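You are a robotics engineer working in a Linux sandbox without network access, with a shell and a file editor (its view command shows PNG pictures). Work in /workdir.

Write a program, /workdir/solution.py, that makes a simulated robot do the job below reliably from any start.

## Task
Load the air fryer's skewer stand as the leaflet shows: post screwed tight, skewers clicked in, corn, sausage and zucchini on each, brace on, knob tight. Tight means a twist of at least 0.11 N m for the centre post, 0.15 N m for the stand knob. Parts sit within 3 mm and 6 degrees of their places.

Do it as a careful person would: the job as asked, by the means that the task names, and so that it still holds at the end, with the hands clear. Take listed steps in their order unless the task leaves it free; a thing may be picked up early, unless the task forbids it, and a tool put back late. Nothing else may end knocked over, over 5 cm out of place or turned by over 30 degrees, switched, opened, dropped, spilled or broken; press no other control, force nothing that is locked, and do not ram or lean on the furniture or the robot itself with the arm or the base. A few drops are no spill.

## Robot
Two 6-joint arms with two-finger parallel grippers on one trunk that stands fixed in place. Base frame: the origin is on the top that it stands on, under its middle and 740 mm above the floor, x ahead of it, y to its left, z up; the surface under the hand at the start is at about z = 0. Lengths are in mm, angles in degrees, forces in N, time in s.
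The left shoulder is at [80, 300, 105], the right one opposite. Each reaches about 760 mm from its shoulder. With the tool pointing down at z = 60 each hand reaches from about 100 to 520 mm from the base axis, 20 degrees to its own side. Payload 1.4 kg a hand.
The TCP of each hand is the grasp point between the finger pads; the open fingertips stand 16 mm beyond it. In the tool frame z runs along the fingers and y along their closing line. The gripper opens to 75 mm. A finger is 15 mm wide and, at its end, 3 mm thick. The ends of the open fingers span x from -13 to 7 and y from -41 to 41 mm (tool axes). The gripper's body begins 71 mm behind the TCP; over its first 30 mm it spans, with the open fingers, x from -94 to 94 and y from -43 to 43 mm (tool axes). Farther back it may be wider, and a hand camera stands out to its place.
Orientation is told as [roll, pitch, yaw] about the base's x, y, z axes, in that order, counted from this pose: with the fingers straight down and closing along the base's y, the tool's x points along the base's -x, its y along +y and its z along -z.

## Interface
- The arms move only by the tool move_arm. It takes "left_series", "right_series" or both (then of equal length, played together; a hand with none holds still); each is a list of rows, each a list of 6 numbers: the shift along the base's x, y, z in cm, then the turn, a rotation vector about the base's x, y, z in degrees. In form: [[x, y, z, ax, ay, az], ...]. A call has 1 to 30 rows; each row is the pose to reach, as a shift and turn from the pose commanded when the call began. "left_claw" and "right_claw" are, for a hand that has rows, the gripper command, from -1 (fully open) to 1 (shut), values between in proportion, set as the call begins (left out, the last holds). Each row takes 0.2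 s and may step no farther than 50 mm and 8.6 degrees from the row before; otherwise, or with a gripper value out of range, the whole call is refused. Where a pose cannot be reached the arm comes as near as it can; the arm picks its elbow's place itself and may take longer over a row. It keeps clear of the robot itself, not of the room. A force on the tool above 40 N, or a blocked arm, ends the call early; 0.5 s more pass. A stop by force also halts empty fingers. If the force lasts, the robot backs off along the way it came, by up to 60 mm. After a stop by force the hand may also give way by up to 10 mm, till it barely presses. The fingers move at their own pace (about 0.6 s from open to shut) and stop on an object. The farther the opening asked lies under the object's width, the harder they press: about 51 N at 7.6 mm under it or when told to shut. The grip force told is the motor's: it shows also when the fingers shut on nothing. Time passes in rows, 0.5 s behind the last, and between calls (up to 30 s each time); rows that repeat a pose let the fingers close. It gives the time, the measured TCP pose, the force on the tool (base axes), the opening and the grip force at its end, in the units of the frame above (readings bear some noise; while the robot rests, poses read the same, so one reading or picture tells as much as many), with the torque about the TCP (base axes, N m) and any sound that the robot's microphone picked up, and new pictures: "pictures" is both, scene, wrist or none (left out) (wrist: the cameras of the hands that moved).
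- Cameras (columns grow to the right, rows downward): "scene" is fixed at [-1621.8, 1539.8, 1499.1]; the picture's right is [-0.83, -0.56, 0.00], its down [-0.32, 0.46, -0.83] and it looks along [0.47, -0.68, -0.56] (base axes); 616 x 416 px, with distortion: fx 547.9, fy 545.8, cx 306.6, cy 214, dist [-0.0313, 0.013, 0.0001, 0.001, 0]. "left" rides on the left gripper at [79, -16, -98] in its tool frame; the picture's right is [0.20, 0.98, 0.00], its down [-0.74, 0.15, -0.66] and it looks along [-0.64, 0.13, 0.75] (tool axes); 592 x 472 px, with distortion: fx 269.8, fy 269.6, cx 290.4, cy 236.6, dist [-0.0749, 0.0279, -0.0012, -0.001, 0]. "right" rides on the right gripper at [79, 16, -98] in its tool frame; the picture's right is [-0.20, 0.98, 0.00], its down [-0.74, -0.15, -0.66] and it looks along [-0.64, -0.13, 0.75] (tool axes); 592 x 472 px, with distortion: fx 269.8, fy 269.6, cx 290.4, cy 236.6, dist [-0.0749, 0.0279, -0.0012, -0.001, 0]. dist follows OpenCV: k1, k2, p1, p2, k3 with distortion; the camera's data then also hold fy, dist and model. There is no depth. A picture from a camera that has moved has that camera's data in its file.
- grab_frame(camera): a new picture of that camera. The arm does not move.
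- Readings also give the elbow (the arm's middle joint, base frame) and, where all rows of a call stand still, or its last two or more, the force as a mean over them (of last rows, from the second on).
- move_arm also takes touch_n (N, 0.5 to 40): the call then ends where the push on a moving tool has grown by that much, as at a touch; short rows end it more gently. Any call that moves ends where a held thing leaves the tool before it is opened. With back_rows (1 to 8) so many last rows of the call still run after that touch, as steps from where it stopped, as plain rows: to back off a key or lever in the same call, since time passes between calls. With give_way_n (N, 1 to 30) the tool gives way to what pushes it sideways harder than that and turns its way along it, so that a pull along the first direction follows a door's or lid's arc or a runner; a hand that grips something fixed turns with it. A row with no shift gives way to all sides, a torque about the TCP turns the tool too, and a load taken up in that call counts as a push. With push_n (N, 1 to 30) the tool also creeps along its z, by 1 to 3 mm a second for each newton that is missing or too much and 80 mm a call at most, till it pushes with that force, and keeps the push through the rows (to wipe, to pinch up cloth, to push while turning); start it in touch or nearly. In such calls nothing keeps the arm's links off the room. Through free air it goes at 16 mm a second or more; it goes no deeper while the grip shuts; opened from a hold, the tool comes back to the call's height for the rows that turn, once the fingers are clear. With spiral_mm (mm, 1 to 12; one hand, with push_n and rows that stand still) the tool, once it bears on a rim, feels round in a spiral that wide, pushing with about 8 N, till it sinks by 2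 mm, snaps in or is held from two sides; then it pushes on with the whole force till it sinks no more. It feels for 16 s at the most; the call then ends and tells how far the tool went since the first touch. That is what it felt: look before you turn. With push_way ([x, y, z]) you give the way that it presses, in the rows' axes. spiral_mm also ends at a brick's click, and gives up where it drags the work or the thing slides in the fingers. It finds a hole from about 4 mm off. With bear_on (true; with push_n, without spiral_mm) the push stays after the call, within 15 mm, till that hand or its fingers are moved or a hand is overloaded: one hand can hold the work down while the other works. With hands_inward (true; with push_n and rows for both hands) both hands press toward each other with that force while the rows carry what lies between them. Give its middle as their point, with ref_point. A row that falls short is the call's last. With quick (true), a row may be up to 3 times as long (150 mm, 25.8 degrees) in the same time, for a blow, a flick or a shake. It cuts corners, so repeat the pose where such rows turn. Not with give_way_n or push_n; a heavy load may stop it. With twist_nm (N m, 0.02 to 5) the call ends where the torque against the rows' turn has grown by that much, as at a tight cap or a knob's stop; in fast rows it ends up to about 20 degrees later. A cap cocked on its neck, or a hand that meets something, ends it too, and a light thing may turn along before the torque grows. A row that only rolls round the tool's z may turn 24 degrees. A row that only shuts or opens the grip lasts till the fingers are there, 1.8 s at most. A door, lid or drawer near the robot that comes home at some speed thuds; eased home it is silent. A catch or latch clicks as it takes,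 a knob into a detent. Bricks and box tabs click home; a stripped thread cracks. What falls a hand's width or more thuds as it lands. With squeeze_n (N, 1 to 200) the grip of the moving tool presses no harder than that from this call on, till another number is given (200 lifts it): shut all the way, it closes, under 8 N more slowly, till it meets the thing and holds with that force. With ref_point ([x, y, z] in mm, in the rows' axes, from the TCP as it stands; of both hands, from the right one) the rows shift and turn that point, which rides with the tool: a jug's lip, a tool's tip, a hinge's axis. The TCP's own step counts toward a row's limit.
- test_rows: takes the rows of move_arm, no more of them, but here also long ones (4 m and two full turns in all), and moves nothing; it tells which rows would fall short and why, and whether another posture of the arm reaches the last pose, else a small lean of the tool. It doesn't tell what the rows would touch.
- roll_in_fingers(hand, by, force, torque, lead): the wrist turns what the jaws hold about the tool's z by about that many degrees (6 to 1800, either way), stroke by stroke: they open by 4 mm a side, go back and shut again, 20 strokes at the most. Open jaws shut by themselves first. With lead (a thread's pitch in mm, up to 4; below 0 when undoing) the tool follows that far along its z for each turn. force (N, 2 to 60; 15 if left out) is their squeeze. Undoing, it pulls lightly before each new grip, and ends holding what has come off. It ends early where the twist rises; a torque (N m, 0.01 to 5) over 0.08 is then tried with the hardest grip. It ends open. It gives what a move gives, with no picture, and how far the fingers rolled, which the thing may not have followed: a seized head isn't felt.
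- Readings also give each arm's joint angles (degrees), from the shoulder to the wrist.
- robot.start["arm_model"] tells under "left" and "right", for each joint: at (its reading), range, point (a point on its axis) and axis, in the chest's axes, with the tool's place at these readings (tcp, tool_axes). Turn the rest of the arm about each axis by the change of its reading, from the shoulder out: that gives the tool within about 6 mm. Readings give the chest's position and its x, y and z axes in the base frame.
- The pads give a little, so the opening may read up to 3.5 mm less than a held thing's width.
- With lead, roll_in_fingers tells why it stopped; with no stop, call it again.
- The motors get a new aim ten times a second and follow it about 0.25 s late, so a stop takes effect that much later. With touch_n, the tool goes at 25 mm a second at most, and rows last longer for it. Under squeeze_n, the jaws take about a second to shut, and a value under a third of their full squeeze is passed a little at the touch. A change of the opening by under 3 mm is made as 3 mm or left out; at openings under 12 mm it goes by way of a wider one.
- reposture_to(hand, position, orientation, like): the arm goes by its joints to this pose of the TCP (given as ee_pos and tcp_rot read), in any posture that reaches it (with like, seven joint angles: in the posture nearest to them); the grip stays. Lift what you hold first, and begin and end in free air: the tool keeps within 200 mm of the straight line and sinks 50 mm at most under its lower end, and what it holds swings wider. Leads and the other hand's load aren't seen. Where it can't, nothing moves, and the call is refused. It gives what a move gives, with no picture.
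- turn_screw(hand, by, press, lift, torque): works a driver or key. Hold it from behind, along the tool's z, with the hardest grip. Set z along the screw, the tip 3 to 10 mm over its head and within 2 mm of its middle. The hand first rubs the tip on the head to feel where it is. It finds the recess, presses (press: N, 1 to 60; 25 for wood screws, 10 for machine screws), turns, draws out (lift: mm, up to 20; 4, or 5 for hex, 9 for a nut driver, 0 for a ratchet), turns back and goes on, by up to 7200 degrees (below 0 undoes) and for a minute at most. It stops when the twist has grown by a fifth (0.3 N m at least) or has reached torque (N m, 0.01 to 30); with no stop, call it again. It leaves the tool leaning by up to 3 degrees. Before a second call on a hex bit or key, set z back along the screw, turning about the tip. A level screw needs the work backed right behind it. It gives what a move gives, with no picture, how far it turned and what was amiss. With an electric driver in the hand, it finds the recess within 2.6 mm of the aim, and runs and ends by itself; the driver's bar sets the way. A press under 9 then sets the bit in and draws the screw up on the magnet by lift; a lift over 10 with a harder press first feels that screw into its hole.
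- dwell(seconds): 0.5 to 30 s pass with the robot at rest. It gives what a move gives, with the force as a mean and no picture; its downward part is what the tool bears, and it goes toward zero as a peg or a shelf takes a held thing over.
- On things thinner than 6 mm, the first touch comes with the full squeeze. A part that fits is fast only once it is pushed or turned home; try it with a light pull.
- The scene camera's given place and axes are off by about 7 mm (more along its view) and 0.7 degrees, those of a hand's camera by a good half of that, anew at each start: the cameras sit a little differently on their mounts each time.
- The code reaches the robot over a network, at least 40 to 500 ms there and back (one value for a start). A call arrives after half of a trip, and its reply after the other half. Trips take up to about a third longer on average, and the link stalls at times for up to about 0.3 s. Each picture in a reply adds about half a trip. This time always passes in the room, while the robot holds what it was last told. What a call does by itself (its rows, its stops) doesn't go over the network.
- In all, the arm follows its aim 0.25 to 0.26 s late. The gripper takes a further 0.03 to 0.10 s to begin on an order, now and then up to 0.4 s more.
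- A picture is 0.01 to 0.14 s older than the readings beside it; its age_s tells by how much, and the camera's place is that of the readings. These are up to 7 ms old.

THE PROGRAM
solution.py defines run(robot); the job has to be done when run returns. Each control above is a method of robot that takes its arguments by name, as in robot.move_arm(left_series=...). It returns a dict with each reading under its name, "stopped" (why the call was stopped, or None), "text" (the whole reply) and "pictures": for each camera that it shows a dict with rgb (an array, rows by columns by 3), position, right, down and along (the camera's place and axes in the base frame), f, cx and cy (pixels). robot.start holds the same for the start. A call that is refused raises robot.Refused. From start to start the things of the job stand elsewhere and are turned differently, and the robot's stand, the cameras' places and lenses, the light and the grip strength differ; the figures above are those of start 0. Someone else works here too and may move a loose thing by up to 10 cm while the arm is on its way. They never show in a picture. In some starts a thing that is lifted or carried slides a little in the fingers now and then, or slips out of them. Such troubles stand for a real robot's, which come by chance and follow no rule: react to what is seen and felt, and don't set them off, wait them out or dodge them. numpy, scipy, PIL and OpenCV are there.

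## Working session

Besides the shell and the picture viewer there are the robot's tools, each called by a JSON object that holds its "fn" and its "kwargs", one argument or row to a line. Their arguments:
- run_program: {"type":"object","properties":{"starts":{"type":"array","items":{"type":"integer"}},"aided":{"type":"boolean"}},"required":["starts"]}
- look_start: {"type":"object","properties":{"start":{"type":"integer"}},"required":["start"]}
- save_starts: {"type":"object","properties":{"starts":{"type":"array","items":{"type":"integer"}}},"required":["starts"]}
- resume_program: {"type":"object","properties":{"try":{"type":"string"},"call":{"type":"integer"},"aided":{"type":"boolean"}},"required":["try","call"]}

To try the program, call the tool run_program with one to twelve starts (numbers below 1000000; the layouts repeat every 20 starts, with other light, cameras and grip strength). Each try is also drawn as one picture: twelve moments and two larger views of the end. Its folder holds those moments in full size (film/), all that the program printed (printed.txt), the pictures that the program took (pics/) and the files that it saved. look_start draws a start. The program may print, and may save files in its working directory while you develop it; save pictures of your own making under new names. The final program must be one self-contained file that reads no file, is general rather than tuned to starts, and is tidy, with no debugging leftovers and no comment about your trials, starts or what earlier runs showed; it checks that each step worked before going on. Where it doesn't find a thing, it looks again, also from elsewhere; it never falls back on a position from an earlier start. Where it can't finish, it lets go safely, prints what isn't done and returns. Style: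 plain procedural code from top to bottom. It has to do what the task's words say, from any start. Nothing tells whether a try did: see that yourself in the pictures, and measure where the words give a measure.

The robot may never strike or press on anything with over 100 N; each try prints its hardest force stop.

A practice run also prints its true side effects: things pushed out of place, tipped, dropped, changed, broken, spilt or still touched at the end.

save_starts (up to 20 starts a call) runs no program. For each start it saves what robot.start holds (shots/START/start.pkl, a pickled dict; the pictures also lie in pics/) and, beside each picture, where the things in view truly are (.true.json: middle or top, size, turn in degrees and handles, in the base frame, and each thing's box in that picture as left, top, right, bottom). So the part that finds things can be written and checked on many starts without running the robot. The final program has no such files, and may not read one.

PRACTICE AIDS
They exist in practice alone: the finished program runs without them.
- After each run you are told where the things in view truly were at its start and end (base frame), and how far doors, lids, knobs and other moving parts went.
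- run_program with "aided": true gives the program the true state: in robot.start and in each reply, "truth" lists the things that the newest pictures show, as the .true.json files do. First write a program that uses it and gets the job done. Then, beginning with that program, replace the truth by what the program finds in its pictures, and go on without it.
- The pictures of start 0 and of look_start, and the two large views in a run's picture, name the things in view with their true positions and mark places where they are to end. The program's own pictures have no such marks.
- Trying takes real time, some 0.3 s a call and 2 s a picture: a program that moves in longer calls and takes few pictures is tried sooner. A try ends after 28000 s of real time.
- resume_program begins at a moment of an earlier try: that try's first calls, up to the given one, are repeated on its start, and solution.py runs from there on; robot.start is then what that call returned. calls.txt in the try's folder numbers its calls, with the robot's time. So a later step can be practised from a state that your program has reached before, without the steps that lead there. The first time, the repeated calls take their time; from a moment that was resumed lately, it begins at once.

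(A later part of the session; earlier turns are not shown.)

```bash
cd /workdir && cat src/30_see.py src/40_calibrate.py
```

```text
# ---------------------------------------------------------------- pictures

def take_view(arm):
    picture = job.robot.grab_frame(camera=arm.side)["pictures"][arm.side]
    return make_view(arm, picture, read_angles(arm), opening(arm))


def make_view(arm, picture, angles, width):
    view = Record(arm=arm, lens=picture, angles=angles, width=width, maps={})
    view.colour = cv2.GaussianBlur(picture["rgb"].astype(np.float32), (0, 0), 0.8)
    view.noise = float(np.median(np.linalg.norm(np.diff(view.colour, axis=1), axis=2)))
    place_view(view)
    return view


def place_view(view):
    view.tool = true_pose(view.arm, view.angles)
    view.pose = view.tool @ view.arm.mount
    view.hand = gripper_solids(view.width)
    view.beyond = []


def project(view, points):
    return through_lens(view.lens, (points - view.pose[:3, 3]) @ view.pose[:3, :3])


def through_lens(lens, local):
    depth = np.maximum(local[..., 2], 1.0)
    x, y = local[..., 0] / depth, local[..., 1] / depth
    k1, k2, p1, p2 = lens["dist"][:4]
    square = np.minimum(x * x + y * y, 4.0)
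    radial = 1 + k1 * square + k2 * square ** 2
    return np.stack([lens["f"] * (x * radial + 2 * p1 * x * y + p2 * (square + 2 * x * x)) + lens["cx"],
                     lens["fy"] * (y * radial + 2 * p2 * x * y + p1 * (square + 2 * y * y)) + lens["cy"]], -1)


def sample(image, pixels):
    pixels = np.asarray(pixels, np.float32)
    return cv2.remap(image, pixels[..., 0], pixels[..., 1], cv2.INTER_LINEAR, borderMode=cv2.BORDER_REPLICATE)


def in_picture(view, pixels, border=3):
    height, width = view.colour.shape[:2]
    return ((pixels > border) & (pixels < [width - 1 - border, height - 1 - border])).all(-1)


def hand_mask(view):
    if "hand" not in view.maps:
        mask = np.zeros(view.colour.shape[:2], np.uint8)
        for solid in view.hand:
            pixels = project(view, carry(view.tool, solid.corners))
            cv2.fillConvexPoly(mask, cv2.convexHull(np.round(pixels).astype(np.int32)), 1)
        view.maps["hand"] = cv2.dilate(mask, np.ones((9, 9), np.uint8)).astype(np.float32)
    return view.maps["hand"]


def behind_hand(eye, points, tool, solids, margin=1.2):
    """Which points a hand hides from an eye, or from each of many."""
    eye = carry(inverse(tool), eye)[..., None, :]
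    rays = carry(inverse(tool), points) - eye
    hidden = np.zeros(rays.shape[:-1], bool)
    for solid in solids:
        height = eye @ solid.faces[:, :3].T + solid.faces[:, 3] - margin
        slope = rays @ solid.faces[:, :3].T
        meet = -height / np.where(np.abs(slope) < 1e-9, 1e-9, slope)
        hidden |= np.where(slope < 0, meet, 0).max(-1) < np.where(slope >= 0, meet, 1).min(-1).clip(max=1)
    return hidden


def behind_thing(eye, points, thing, margin=-0.25):
    """Which points one of the thing's cylinders hides from an eye, or from each of many."""
    eye = carry(inverse(thing.pose), eye)[..., None, :]
    rays = carry(inverse(thing.pose), points) - eye
    climb = np.where(np.abs(rays[..., 2]) < 1e-6, 1e-6, rays[..., 2])
    hidden = np.zeros(climb.shape, bool)
    for x, y, radius, low, high in SHAPES[thing.kind].solids:
        ends = np.sort([(z - eye[..., 2]) / climb for z in (low - margin, high + margin)], axis=0).clip(0, 1)
        start, level = eye[..., :2] - (x, y), rays[..., :2]
        nearest = np.clip(-(level * start).sum(-1) / ((level ** 2).sum(-1) + 1e-9), *ends)
        distance = np.linalg.norm(start + level * nearest[..., None], axis=-1)
        hidden |= (ends[1] > ends[0]) & (distance < radius + margin)
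    return hidden


def top_view(view, image, centre, half, height, scale=1.0):
    """The picture redrawn as seen from straight above a level plane; x runs along the columns."""
    steps = np.arange(-half, half + 1e-6, scale)
    x, y = np.meshgrid(centre[0] + steps, centre[1] + steps)
    points = np.stack([x, y, np.full_like(x, height)], -1)
    pixels = project(view, points)
    return sample(image, pixels), in_picture(view, pixels) & (sample(hand_mask(view), pixels) < 0.5), points


# ---------------------------------------------------------------- fitting outlines to pictures

def outline(view, things, others=()):
    """The edges of some things that the camera can see, as rows of point, tangent and tint."""
    parts = []
    for thing in things:
        shape = SHAPES[thing.kind]
        eye = carry(inverse(thing.pose), view.pose[:3, 3])
        edges = [shape.edges]
        for x, y, radius, low, high, bevel in shape.drums:
            distance = np.hypot(eye[0] - x, eye[1] - y)
            for side in (-1, 1) if distance > 1.5 * radius and high - low > 6 else ():
                angle = np.arctan2(eye[1] - y, eye[0] - x) + side * np.arccos(radius / distance)
                ends = [[x + radius * np.cos(angle), y + radius * np.sin(angle), z] for z in (low + bevel, high - bevel)]
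                edges.append(line(*ends, spacing=2.5))
        edges = np.vstack(edges)
        parts.append(np.c_[carry(thing.pose, edges[:, :3]), edges[:, 3:6] @ thing.pose[:3, :3].T, edges[:, 6]])
    edges = np.vstack(parts)
    ahead = (edges[:, :3] - view.pose[:3, 3]) @ view.pose[:3, 2] > 30
    edges = edges[ahead & in_picture(view, project(view, edges[:, :3]))]
    for thing in [*things, *others]:
        edges = edges[~behind_thing(view.pose[:3, 3], edges[:, :3], thing)]
    for tool, solids in [(view.tool, view.hand), *view.beyond]:
        edges = edges[~behind_hand(view.pose[:3, 3], edges[:, :3], tool, solids)]
    return edges


def edge_normals(view, edges):
    pixels = project(view, edges[:, :3])
    along = unit(project(view, edges[:, :3] + 0.05 * edges[:, 3:6]) - pixels)
    return pixels, np.c_[-along[:, 1], along[:, 0]]


def slope_maps(view, blur):
    """For each tint, the way the picture changes at each pixel, as a vector of up to 127 steps."""
    if blur not in view.maps:
        slope = sum(part * cv2.Sobel(view.colour, cv2.CV_32F, *order, scale=1 / 8)
                    for part, order in ((1, (1, 0)), (1j, (0, 1))))
        slope /= np.sqrt((np.abs(slope) ** 2).sum(2) + 6 * view.noise ** 2)[..., None]
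        maps = [(slope ** 2).sum(2)] + [slope @ tint for tint in TINTS[1:]]
        maps = [cv2.GaussianBlur(np.dstack([part.real, part.imag]), (0, 0), blur) for part in maps]
        view.maps[blur] = np.round(np.clip(maps, -1, 1) * 127).astype(np.int8)
    return view.maps[blur]


def tally(view, things, shifts, blur, others):
    """How many points of the things' outline lie on a picture's edges at each of many shifts, and of how many."""
    edges = outline(view, things, others)
    if not len(edges):
        return np.zeros(len(shifts)), 0
    tints = edges[:, 6].astype(int)
    normals = edge_normals(view, edges)[1] @ [1, -1j]
    normals = np.where(tints == ANY, normals ** 2, normals * np.sign(tints))
    maps = slope_maps(view, blur)
    pixels = np.round(project(view, (edges[:, :3] + shifts[:, None]).astype(np.float32))).astype(int)
    columns, rows = pixels[..., 0].clip(0, maps.shape[2] - 1), pixels[..., 1].clip(0, maps.shape[1] - 1)
    slopes = maps[np.abs(tints), rows, columns].reshape(len(shifts), -1)
    return slopes @ np.c_[normals.real, -normals.imag].ravel().astype(np.float32) / 127, len(edges)


def match(views, things, shifts, blur=1.0, others=()):
    """How well the things' outline follows the pictures' edges at each of many shifts."""
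    totals, counts = zip(*[tally(view, things, shifts, blur, others) for view in views])
    return sum(totals) / (sum(counts) + 25)


def grid(*reaches, step):
    """All shifts within a reach along each axis."""
    axes = [np.arange(-int(reach / step), int(reach / step) + 1) * step for reach in reaches]
    return np.stack(np.meshgrid(*axes), -1).reshape(-1, 3)


def move_things(things, motion):
    for thing in things:
        thing.pose = motion @ thing.pose


def search(views, things, shifts, turns=((0, 0, 0),), blur=1.0, others=(), pivot=None):
    """Moves the things by the shift and the turn that match the pictures best; gives that match."""
    pivot, best = things[0].pose if pivot is None else pivot, (-np.inf, None)
    for vector in turns:
        motion = stepped(pivot, [0, 0, 0, *vector]) @ inverse(pivot)
        scores = match(views, [make_thing(thing.kind, motion @ thing.pose) for thing in things], shifts, blur, others)
        if scores.max() > best[0]:
            best = scores.max(), shifted(motion, shifts[scores.argmax()])
    move_things(things, best[1])
    return best[0]


def slide(views, thing, reach, step, others):
    """Shifts a thing over the table to its best match, allowing each picture to be a little off; gives that match."""
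    shifts, slips = grid(reach, reach, 0, step=step), grid(4, 4, 0, step=step)
    total, count = 0, 25
    for view in views:
        scores, edges = tally(view, [thing], shifts, 0.5 + step / 2, others)
        scores, strain = [values.reshape(int(np.sqrt(len(values))), -1) for values in (scores, (slips ** 2).sum(1))]
        total, count = total + grey_dilation(scores, structure=-0.006 * edges * strain), count + edges
    thing.pose = shifted(thing.pose, shifts[total.argmax()])
    return total.max() / count


def find_edges(view, pixels, normals, tints, reach):
    """The clearest colour step on each normal within reach: its offset and its strength."""
    offsets = np.arange(-reach - 1.5, reach + 1.6, 0.5)
    across = pixels[:, None] + offsets[None, :, None] * normals[:, None]
    colours = sum(sample(view.colour, across + k * normals[:, None, ::-1] * [1, -1]) for k in (-1.2, 0, 1.2)) / 3
    change = (colours[:, 3:-1] - colours[:, 1:-3] + 0.5 * (colours[:, 4:] - colours[:, :-4])) / 2
    contrasts = TINTS[np.abs(tints)] * np.sign(tints)[:, None]
    strength = np.where((tints == ANY)[:, None], np.linalg.norm(change, axis=2),
                        np.einsum("ntc,nc->nt", change, contrasts))
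    offsets = offsets[3:-3]
    before, middle, after = strength[:, :-2], strength[:, 1:-1], strength[:, 2:]
    peaks = np.where((middle >= before) & (middle >= after), middle, 0)
    best = np.argmax(np.sqrt(peaks.clip(0)) * (1 - 0.5 * (offsets / (reach + 0.5)) ** 2), axis=1)
    rows = np.arange(len(best))
    a, b, c = before[rows, best], middle[rows, best], after[rows, best]
    return offsets[best] + 0.25 * np.clip((a - c) / np.minimum(a - 2 * b + c, -1e-6), -2, 2), peaks[rows, best]


def fit(views, things, spread, pivot=None, reaches=(4, 3, 2, 2), others=()):
    """Moves the things as one body onto the pictures' edges; gives the share of the outline found.

    The spread tells how far they may lie off along and about the pivot's axes.
    """
    pivot = things[0].pose if pivot is None else pivot
    step, share = np.zeros(6), 0.0
    for reach in reaches:
        here = stepped(pivot, step)
        nudges = [stepped(pivot, step + 0.01 * change) @ inverse(here) for change in np.eye(6)]
        rows = [np.zeros((0, 8))]
        for view in views:
            edges = outline(view, things, others)
            if len(edges):
                pixels, normals = edge_normals(view, edges)
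                offsets, strength = find_edges(view, pixels, normals, edges[:, 6].astype(int), reach)
                slopes = [((project(view, carry(nudge, edges[:, :3])) - pixels) * normals).sum(1) / 0.01
                          for nudge in nudges]
                rows.append(np.c_[np.transpose(slopes), offsets, (strength / view.noise - 1).clip(0, 3) / 3])
        rows = np.vstack(rows)
        slopes, offsets, trust = rows[:, :6], rows[:, 6], rows[:, 7]
        change, prior = np.zeros(6), 1 / np.square(spread)
        for scale in (reach, reach / 2, reach / 4, reach / 4):
            weights = trust / (1 + ((offsets - slopes @ change) / scale) ** 2) / max(1, reach / 2) ** 2
            change = np.linalg.solve(slopes.T @ (slopes * weights[:, None]) + np.diag(prior),
                                     slopes.T @ (weights * offsets) - prior * step)
        step = step + change
        move_things(things, stepped(pivot, step) @ inverse(here))
        share = ((np.abs(offsets - slopes @ change) < 1) & (trust > 0.3)).sum() / (len(rows) + 10)
    return share


# ---------------------------------------------------------------- places to look from

def sample_outlooks(arm):
    """Notes many postures from which the camera looks down on the table, and the camera's poses."""
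    postures = job.random.uniform([-50, -45, 35, 5, 40, -112], [70, 50, 125, 85, 140, 112], (8000, 6))
    cameras = np.array([true_pose(arm, angles) @ arm.mount for angles in postures])
    downward = (cameras[:, 2, 2] < -0.35) & (cameras[:, 2, 3] > 130)
    arm.postures, arm.cameras = postures[downward], cameras[downward]


def sharpness(arm, points, steepness=2):
    """How well each outlook shows each point: about its pixels per mm, or zero if hidden."""
    view = make_view(arm, job.robot.start["pictures"][arm.side], arm.at, FULL_OPENING)
    rays = (points - arm.cameras[:, None, :3, 3]).astype(np.float32)
    local = rays @ arm.cameras[:, :3, :3].astype(np.float32)
    pixels, distance = through_lens(view.lens, local), np.linalg.norm(rays, axis=2)
    seen = in_picture(view, pixels, 12) & (sample(hand_mask(view), pixels) < 0.5) & (local[..., 2] > 0.6 * distance)
    return seen * view.lens["f"] / np.maximum(distance, 180) * np.abs(rays[..., 2] / distance) ** steepness


def go_to_best(arm, scores, margin=20):
    """Takes the arm to the best-scoring outlook that it can get to; gives its index."""
    for index in np.argsort(-scores)[:400]:
        if travel(arm, arm.postures[index], margin):
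            return index
    raise Setback(f"the {arm.side} hand finds no place to look from")


def scan(arm, points, count):
    """Yields pictures that together show all the points well."""
    sharp, need = sharpness(arm, points).clip(max=1.0), np.ones(len(points))
    for _ in range(count):
        index = go_to_best(arm, sharp @ need * job.random.uniform(0.85, 1, len(sharp)))
        need *= 1 - 0.8 * sharp[index]
        sharp[np.linalg.norm(arm.cameras[:, :3, 3] - arm.cameras[index, :3, 3], axis=1) < 60] = 0
        yield take_view(arm)


# ---------------------------------------------------------------- finding the dish, calibrating the arms

def blueness(view):
    red, blue = view.colour[..., 0], view.colour[..., 2]
    return np.clip(((blue - red) / (blue + red + 20) - 0.05) / 0.15, -1, 1)


def spot_dish(view, centre, half):
    """The place of the blue disc within half of a centre, or None."""
    top, seen, points = top_view(view, blueness(view), centre, half + 100, 15, 2.0)
    distance = np.hypot(*np.meshgrid(*[np.arange(-100, 101, 2.0)] * 2))
    pattern = ((distance > 66) & (distance < 90)) * 1.0 - ((distance > 90) & (distance < 100)) * 2.0
    scores = cv2.matchTemplate((top * seen).astype(np.float32), pattern.astype(np.float32), cv2.TM_CCORR)
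    row, column = np.unravel_index(scores.argmax(), scores.shape)
    return points[row + 50, column + 50] * [1, 1, 0] if scores.max() > 0.3 * np.abs(pattern).sum() else None


def sight_dish(view, centre, half):
    """The dish's pose as one picture alone tells it, or None."""
    place = spot_dish(view, centre, half)
    if place is None:
        return None
    dish, loose = make_thing("dish", frame(place)), [20, 20, 20, 5, 5, 10]
    search([view], [dish], grid(6, 6, 18, step=3), grid(0, 0, 60, step=4), 2.0)
    share = fit([view], [dish], loose, reaches=(10, 8, 5, 3, 2, 2))
    return dish.pose if share > 0.6 else None


def calibrate_camera(arm, views):
    """Finds where the camera sits on the hand from the fingers, which all pictures show alike."""
    picture = dict(views[0].lens, rgb=np.mean([view.lens["rgb"] for view in views], axis=0))
    view = make_view(arm, picture, views[0].angles, FULL_OPENING)
    view.hand = []
    fingers = make_thing("fingers", view.tool)
    search([view], [fingers], grid(8, 7, 13, step=1.0) @ view.pose[:3, :3].T)
    if fit([view], [fingers], [3, 3, 4, 0.25, 0.25, 0.25], view.pose) > 0.5:
        arm.mount = inverse(fingers.pose) @ view.pose


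def calibrate_joints(arm):
    """Finds the joints' offsets and the base's tilt that make all sightings of the dish agree.

    A sighting is the joint readings with the dish's pose in the camera's frame. Gives the dish's
    pose and the number of sightings that fit.
    """
    foot = frame(arm.points[0])

    def misfit(unknown):
        arm.offset = np.r_[0, unknown[:5]]
        arm.base = stepped(foot, [0, 0, *unknown[5:8], 0]) @ inverse(foot)
        dish = frame([*unknown[8:10], 0], turn([0, 0, unknown[10]]))
        steps = np.array([step_between(dish, true_pose(arm, angles) @ arm.mount @ seen) for angles, seen in arm.sightings])
        steps[:, 5] = (steps[:, 5] + 60) % 120 - 60
        return np.r_[(steps / spreads).ravel(), unknown[:8] / [2, 2, 3, 3, 3, 2, 1, 1]]

    spreads = [[0.2 + np.linalg.norm(seen[:3, 3]) / 500] * 3 + [0.2] * 3 for _, seen in arm.sightings]
    last = true_pose(arm, arm.sightings[-1][0]) @ arm.mount @ arm.sightings[-1][1]
    unknown = np.r_[arm.offset[1:], 0, 0, 0, last[:2, 3], heading_of(last)]
    for loss in ("soft_l1", "cauchy"):
        unknown = least_squares(misfit, unknown, loss=loss, f_scale=2.0).x
    misfits = np.abs(misfit(unknown)[:-8]).reshape(-1, 6).max(1)
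    return frame([*unknown[8:10], 0], turn([0, 0, unknown[10]])), (misfits < 5).sum()


def calibrate(arm):
    """Looks at the dish from very different postures to learn how the arm's readings are off."""
    middle = np.array([300.0, 0, 0])
    sample_outlooks(arm)
    for view in scan(arm, middle + grid(120, 160, 0, step=40), 6):
        dish = sight_dish(view, middle, 260)
        if dish is not None:
            break
    expect(dish is not None, "the dish is not to be seen")
    views, arm.sightings = [view], [(view.angles, inverse(view.pose) @ dish)]
    while len(views) < 16:
        sharp = sharpness(arm, dish[:3, 3] + np.vstack([ring(12) * 100, SPOKES]))
        novelty = np.min([np.linalg.norm((arm.postures - view.angles) / [30, 25, 25, 20, 35, 80], axis=1)
                          for view in views], axis=0)
        go_to_best(arm, novelty * sharp.mean(1) * (sharp > 0).mean(1) ** 4)
        views.append(take_view(arm))
        seen = sight_dish(views[-1], dish[:3, 3], 150)
        if seen is not None:
            dish = frame(seen[:3, 3] * [1, 1, 0])
            arm.sightings.append((views[-1].angles, inverse(views[-1].pose) @ seen))
        if len(arm.sightings) >= 5:
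            calibrate_camera(arm, views)
            dish, fitting = calibrate_joints(arm)
            if fitting >= 5:
                sample_outlooks(arm)
                return dish
    raise Setback(f"the {arm.side} arm could not be calibrated")


def refine_calibration(arm):
    """Adds sightings from close above the dish, where the hand will work."""
    middle = job.dish.pose[:3, 3]
    for aside, tilt, height in ((-75, 5, 60), (-35, 20, 90), (0, 10, 50), (35, 5, 90), (75, 20, 70)):
        for extra in (0, 10, 20, 30):
            axes = tool_axes(bearing(arm, middle) + aside, tilt + extra)
            goal = solve(arm, frame(middle + height * UP - axes[:, 2] * [70, 70, 0] + axes[:, 0] * [15, 15, 0], axes))
            if goal is not None and travel(arm, goal, 15):
                view = take_view(arm)
                seen = sight_dish(view, middle, 120)
                if seen is not None:
                    expect(np.linalg.norm(seen[:2, 3] - middle[:2]) < 12, "the dish has been moved")
                    arm.sightings.append((view.angles, inverse(view.pose) @ seen))
                break
    return calibrate_joints(arm)[0]


def align_arms(dishes):
    """Shifts and swings both arms' bases so that they see the dish in one place; gives that pose."""
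    def motions(unknown):
        return [stepped(frame(arm.points[0]), [x, y, 0, 0, 0, swing]) @ frame(-arm.points[0])
                for arm, (x, y, swing) in zip(job.arms, unknown.reshape(2, 3))]

    def misfit(unknown):
        step = step_between(*[motion @ dish for motion, dish in zip(motions(unknown), dishes)])
        return np.r_[5 * step[:2], (step[5] + 60) % 120 - 60, unknown / ([6, 6, 2.5] * 2)]

    corrections = motions(least_squares(misfit, np.zeros(6)).x)
    for arm, motion in zip(job.arms, corrections):
        arm.base = motion @ arm.base
    return corrections[1] @ dishes[1]
```

```bash
cd /workdir && cat src/50_survey.py
```

```text
# ---------------------------------------------------------------- finding the loose things

TABLE_HUE = np.array([0.2, 0.3])
COUNTS = {"corn": 3, "sausage": 3, "zucchini": 3, "skewer": 3, "brace": 1, "post": 1, "knob": 1}
MIDDLES = {"corn": 9, "sausage": 9, "zucchini": 9, "skewer": 16, "knob": 9, "brace": 6, "post": 72}
TONES = {"corn": (0.24, 0.92), "sausage": (0.64, 0.24), "zucchini": (-0.04, 0.5), "wood": (0.23, 0.34),
         "grey": (0.03, 0.03), "blue": (-0.4, -0.4)}
BOARD_TOP, BOARD_CORNER = 10.0, 12.0
RACKED = ("post", "skewer")
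RACK_SLOTS = np.array([[50.0, y, 13.0] for y in (-66, -22, 22, 66)])


def cover_mask(view, clouds):
    """The parts of a picture that some clouds of points cover."""
    mask = np.zeros(view.colour.shape[:2], np.uint8)
    for cloud in clouds:
        cloud = cloud[unit(cloud - view.pose[:3, 3]) @ view.pose[:3, 2] > 0.4]
        if len(cloud) > 2:
            cv2.fillConvexPoly(mask, cv2.convexHull(np.round(project(view, cloud)).astype(np.int32)), 1)
    return cv2.dilate(mask, np.ones((5, 5), np.uint8)).astype(np.float32)


def colour_maps(views, covers, extra):
    """For each kind, where the table seen from above has its colour; and the points of these maps."""
    total, weights = 0, 1e-6
    for view in views:
        top, seen, points = top_view(view, np.log(view.colour + 6), (300, 0), 640, 20, 2.0)
        seen &= sample(cover_mask(view, covers), project(view, points)) < 0.5
        seen &= np.abs(points[..., 0] - 320) < 230 + extra
        wood = top[seen & (np.abs(top[..., 0] - top[..., 2] - 0.65) < 0.3)]
        if len(wood) > 500:
            weight = seen * unit(view.pose[:3, 3] - points)[..., 2].clip(0) ** 4
            total, weights = total + (top - np.median(wood, axis=0)) * weight[..., None], weights + weight
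    colour = total / weights[..., None]
    tone = TABLE_HUE - np.diff(colour, axis=2)
    hue, depth = np.degrees(np.arctan2(tone[..., 1], tone[..., 0])), np.linalg.norm(tone, axis=2)
    dark = (colour.mean(2) < -0.35) & (depth < 0.3)
    metal = (depth < 0.2) & ~dark
    return {"corn": binary_fill_holes((np.abs(hue - 77) < 10) & (depth > 0.42)),
            "sausage": (np.abs(hue - 15) < 22) & (depth > 0.35),
            "zucchini": (np.abs(hue - 108) < 22) & (depth > 0.22),
            "knob": dark, "skewer": dark, "brace": metal, "post": metal}, points


def right_colour(views, thing, others):
    """Whether a piece of food shows its own colour where it is in sight; other things always do."""
    if thing.kind not in FOODS:
        return True
    points = 0.85 * cloud_of([thing]) + 0.15 * middle_of(thing)[:3, 3]
    colours = [np.zeros((1, 3))]
    for view in views:
        pixels = project(view, points)[None]
        seen = in_picture(view, pixels) & (sample(hand_mask(view), pixels) < 0.5)
        for other in others:
            seen &= ~behind_thing(view.pose[:3, 3], points, other, 1.0)
        colours.append(sample(view.colour, pixels)[seen])
    tone = np.median(-np.diff(np.log(np.vstack(colours) + 6), axis=1), axis=0)
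    return min(TONES, key=lambda name: np.linalg.norm(tone - TONES[name])) == thing.kind


def blobs(mask, points, radius, count):
    """The middles of the clearest patches of about some radius that are not yet accounted for."""
    mask = cv2.morphologyEx(mask.astype(np.float32), cv2.MORPH_TOPHAT, np.ones((35, 35)))
    for thing in job.things:
        if thing.kind in (*COUNTS, "dish"):
            for x, y, _ in (carry(thing.pose, SHAPES[thing.kind].edges[:, :3]) - points[0, 0]) / 2:
                cv2.circle(mask, (round(x), round(y)), 4, 0, -1)
    score = cv2.GaussianBlur(mask, (0, 0), radius / 3.5) - 0.8 * cv2.GaussianBlur(mask, (0, 0), radius)
    spots = []
    while len(spots) < count and score.max() > 0.2:
        spots.append(points[np.unravel_index(score.argmax(), score.shape)] * [1, 1, 0])
        score[np.linalg.norm(points[..., :2] - spots[-1][:2], axis=2) < 25] = 0
    return spots


def best_views(views, place, count=4):
    def worth(view):
        pixels = project(view, place + ring(8) * 25)[None]
        ray = view.pose[:3, 3] - place
        seen = (in_picture(view, pixels) & (sample(hand_mask(view), pixels) < 0.5)).mean()
        return seen * ray[2] / (ray @ ray) * (unit(ray) @ view.pose[:3, 2] < -0.5)

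    views = sorted(views, key=worth)[-count:]
    return [view for view in views if worth(view) >= 0.3 * worth(views[-1])]


def off_board(place):
    """How far a place lies outside the nearest board's rounded edge, and which way is out."""
    ways = [np.array([900.0, 0, 0])]
    for board in known("vegetable board") + known("skewer board"):
        local = carry(inverse(board.pose), place)
        excess = (np.abs(local) - SHAPES[board.kind].slabs[0][1] + BOARD_CORNER).clip(1e-3)
        ways.append(board.pose[:3, :3] @ (np.sign(local) * excess * [1, 1, 0]))
    way = min(ways, key=np.linalg.norm)
    return np.linalg.norm(way) - BOARD_CORNER, unit(way)


def off_dish(place):
    return np.linalg.norm((place - job.dish.pose[:3, 3])[:2]) - SHAPES["dish"].radius


def ground_at(place):
    return BOARD_TOP if off_board(place)[0] < 0 else DISH_FLOOR * (off_dish(place) < -5)


def lowest_point(thing):
    return min(cloud_of([thing]), key=lambda point: point[2])


def resting_poses(kind, spot):
    """The ways in which a thing may stand, lean on an edge or lie with its middle at a spot.

    Each comes with the least and the greatest distance off the board at which it is possible.
    """
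    radius, middle = SHAPES[kind].radius, MIDDLES[kind]
    distance, outward = off_board(spot)
    ground, anywhere = ground_at(spot), (-np.inf, np.inf)

    def placed(height, axes):
        return frame([*spot[:2], height], axes) @ frame(-middle * UP)

    def leaning(base, tilt, way):
        height = radius * np.sin(np.radians(tilt)) + middle * np.cos(np.radians(tilt))
        return placed(base + height, turn(tilt * cross(UP, way)))

    if kind == "brace":
        return [(placed(ground + middle, turn(heading * UP)), *anywhere) for heading in range(0, 120, 6)]
    if kind in RACKED:
        poses = [(placed(RACK_SLOTS[0, 2] + middle, np.eye(3)), -np.inf, 0 if known("skewer board") else np.inf)]
    else:
        poses = [(leaning(BOARD_TOP, 0, outward), -np.inf, 0), (leaning(ground, 0, outward), radius, np.inf)]
        for tilt in range(12, 40, 4):
            sine, cosine = np.sin(np.radians(tilt)), np.cos(np.radians(tilt))
            overhang = (BOARD_TOP / sine - radius) * cosine + middle * sine
            if BOARD_TOP / sine < 2.2 * radius:
                poses.append((leaning(0, tilt, outward), overhang, overhang))
        if off_dish(spot) < radius:
            poses.append((leaning(SOCKET_TOP - 1, 0, outward), *anywhere))
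            poses += [(leaning(ground, tilt, way), *anywhere) for tilt in (18, 32, 46) for way in ring(12)]
    headings = range(0, 180, 20) if kind in FOODS else range(0, 360, 20 if kind == "knob" else 10)
    poses += [(placed(ground + radius, turn(heading * UP) @ lying(kind)), *anywhere) for heading in headings]
    return [(pose, least, most) for pose, least, most in poses if least - 10 < distance < most + 10]


def lying(kind):
    return turn([0, {"post": 87, "skewer": 96}.get(kind, 90), 0])


def middle_of(thing):
    return thing.pose @ frame(MIDDLES.get(thing.kind, 0) * UP)


def distance_to(thing, place):
    return np.linalg.norm(middle_of(thing)[:3, 3] - place)


def lies(thing):
    return lean(thing.pose) > 60


def turned_like(thing, pose):
    """Of the poses that look the same as the thing's, the one nearest to a given pose."""
    headings = range(0, 360, 120 if thing.kind == "brace" else 1)
    return max((stepped(thing.pose, [0, 0, 0, 0, 0, heading]) for heading in headings),
               key=lambda alike: np.trace(alike[:3, :3].T @ pose[:3, :3]))


def refined(views, rough, others, sway):
    """A better match near a thing's pose: turned and shifted on its ground, and tipped by up to sway."""
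    thing, pivot = make_thing(rough.kind, rough.pose), frame(middle_of(rough)[:3, 3])
    search(views, [thing], grid(4, 4, 0.7 * sway, step=2), grid(sway, sway, 8 * (sway == 0), step=4), 1.5, others, pivot)
    fit(views, [thing], [3, 3, 0.01 + sway / 4, 0.01 + sway / 3, 0.01 + sway / 3, 3], frame(middle_of(thing)[:3, 3]),
        others=others)
    thing.pose = turned_like(thing, rough.pose)
    thing.score = slide(views, thing, 4, 1, others) - 0.06 * lies(thing)
    return thing


def try_poses(views, kind, spot, reach, step, others, like=None):
    """Things of a kind in all resting poses, or those like one, each at its best within reach of a spot."""
    trials = [make_thing(kind, frame(spot))]
    for pose, least, most in resting_poses(kind, spot):
        if like is None or np.trace(pose[:3, :3].T @ like[:3, :3]) > 2.4:
            thing = make_thing(kind, pose)
            thing.score = slide(views, thing, reach, step, others) - 0.06 * lies(thing)
            distance = off_board(middle_of(thing)[:3, 3])[0]
            thing.score -= 0.005 * max(0, least - distance - 1, distance - most - 1) ** 1.5
            trials.append(thing)
    return sorted(trials, key=lambda thing: -thing.score)


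def locate(views, kind, spot, reach, others):
    """The thing of some kind that best explains the pictures within reach of a spot."""
    views, others = best_views(views, spot), [other for other in others if distance_to(other, spot) < 150]
    rough, finalists = try_poses(views, kind, spot, reach, 3, others), []
    for first in rough[:1] + [thing for thing in rough if lies(thing) != lies(rough[0])][:1]:
        if first.score > rough[0].score - 0.12:
            thing = try_poses(views, kind, middle_of(first)[:3, 3], 5, 1, others, first.pose)[0]
            if kind == "brace" or lies(thing) or off_dish(spot) < SHAPES[kind].radius:
                level = refined(views, thing, others, 0)
                tipped = refined(views, level, others, 12)
                sunk = ground_at(lowest_point(tipped)) - lowest_point(tipped)[2]
                thing = tipped if tipped.score > level.score + 0.03 and sunk < 4 else level
            finalists.append(thing)
    best = max(finalists, key=lambda thing: thing.score)
    best.score *= right_colour(views, best, others)
    return best


def find_flat(views, kind, spots, reach):
    """Notes the board or the leaflet where it best matches the pictures within reach of some spots."""
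    trials = []
    for spot in spots:
        thing = make_thing(kind, frame(spot))
        trials.append((search(views, [thing], grid(reach, reach, 0, step=5), grid(0, 0, 16, step=4), 3.0), thing))
    thing = max(trials, key=lambda trial: trial[0])[1]
    search(views, [thing], grid(8, 8, 0, step=2), grid(0, 0, 3, step=1), 1.5)
    fit(views, [thing], [4, 4, 0.1, 0.01, 0.01, 2])
    if match(views, [thing], np.zeros((1, 3)), 2.0)[0] > 0.2 or not known(kind):
        job.things = [other for other in job.things if other.kind != kind] + [thing]


def known(kind):
    return [thing for thing in job.things if thing.kind == kind and not thing.mounted]


def find_loose(views, kind, spots, mask, points):
    """Notes as many things of a kind as are still to be mounted, from the spots that match best in shape and colour."""
    wanted = COUNTS[kind] - sum(thing.kind == kind for thing in job.things)
    found, others = [], [thing for thing in job.things if thing.kind in COUNTS]
    for spot in spots:
        if sum(thing.score > 0.5 for thing in found) < wanted:
            thing = locate(views, kind, spot, 60 if kind == "brace" else 12, job.things)
            inside = np.linalg.norm(points[..., :2] - middle_of(thing)[:2, 3], axis=2) < min(SHAPES[kind].radius, 13)
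            thing.score *= min(0.5 + mask[inside].sum() / (inside.sum() + 1), 1)
            log("found", kind, round(thing.score, 2), middle_of(thing)[:3, 3], round(lean(thing.pose)))
            found = sorted(found + [thing], key=lambda thing: -thing.score)
            found = [thing for k, thing in enumerate(found) if all(apart(thing, other) for other in found[:k] + others)]
    found.sort(key=lambda thing: -thing.score - 0.15 * (thing.score > 0.3 and not lies(thing)))
    job.things += [thing for thing in found if thing.score > 0.25][:wanted]


def apart(thing, other):
    return distance_to(thing, middle_of(other)[:3, 3]) > 15


def read_table(views, extra=0):
    """Notes the leaflet, the boards and all loose things that the pictures show."""
    find_flat(views, "leaflet", [450, 0, 0] + grid(0, 180, 0, step=90), 50)
    right_views = [view for view in views if view.arm is job.right]
    find_flat(right_views, "vegetable board", [300, -260, 0] + grid(90, 90, 0, step=90), 50)
    covers = [cloud_of([thing]) for thing in job.things if thing.kind in (*COUNTS, "leaflet")] + job.plinths
    maps, points = colour_maps(views, covers, extra)
    for kind in COUNTS:
        spots = blobs(maps[kind], points, 12 if kind == "brace" else SHAPES[kind].radius, 10)
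        if kind == "post":
            spots = [carry(board.pose, RACK_SLOTS[0]) * [1, 1, 0] for board in known("skewer board")] + spots
        find_loose(views, kind, spots, maps[kind], points)
        racked = [thing.pose[:3, 3] for thing in known("skewer") if not lies(thing)]
        if kind == "skewer" and len(racked) == 3:
            find_flat(views, "skewer board", [np.mean(racked, axis=0) - RACK_SLOTS[2]], 15)
    note("survey", views, job.things)


def forget_loose():
    job.things = [thing for thing in job.things if thing.mounted or thing.kind not in (*COUNTS, "unseen")]


def survey(extra=0):
    """Looks the table over with both hands, some extra way beyond the boards; gives the pictures."""
    views = []
    for arm in job.arms[::-1]:
        park(other_arm(arm))
        middle = np.array([290, job.dish.pose[1, 3] + arm.sign * 260, 15])
        views += scan(arm, middle + grid(175 + extra, 250 + extra, 0, step=25), 7 + extra // 25)
    job.things = [thing for thing in job.things if thing.kind != "unseen"]
    read_table(views, extra)
    return views
```

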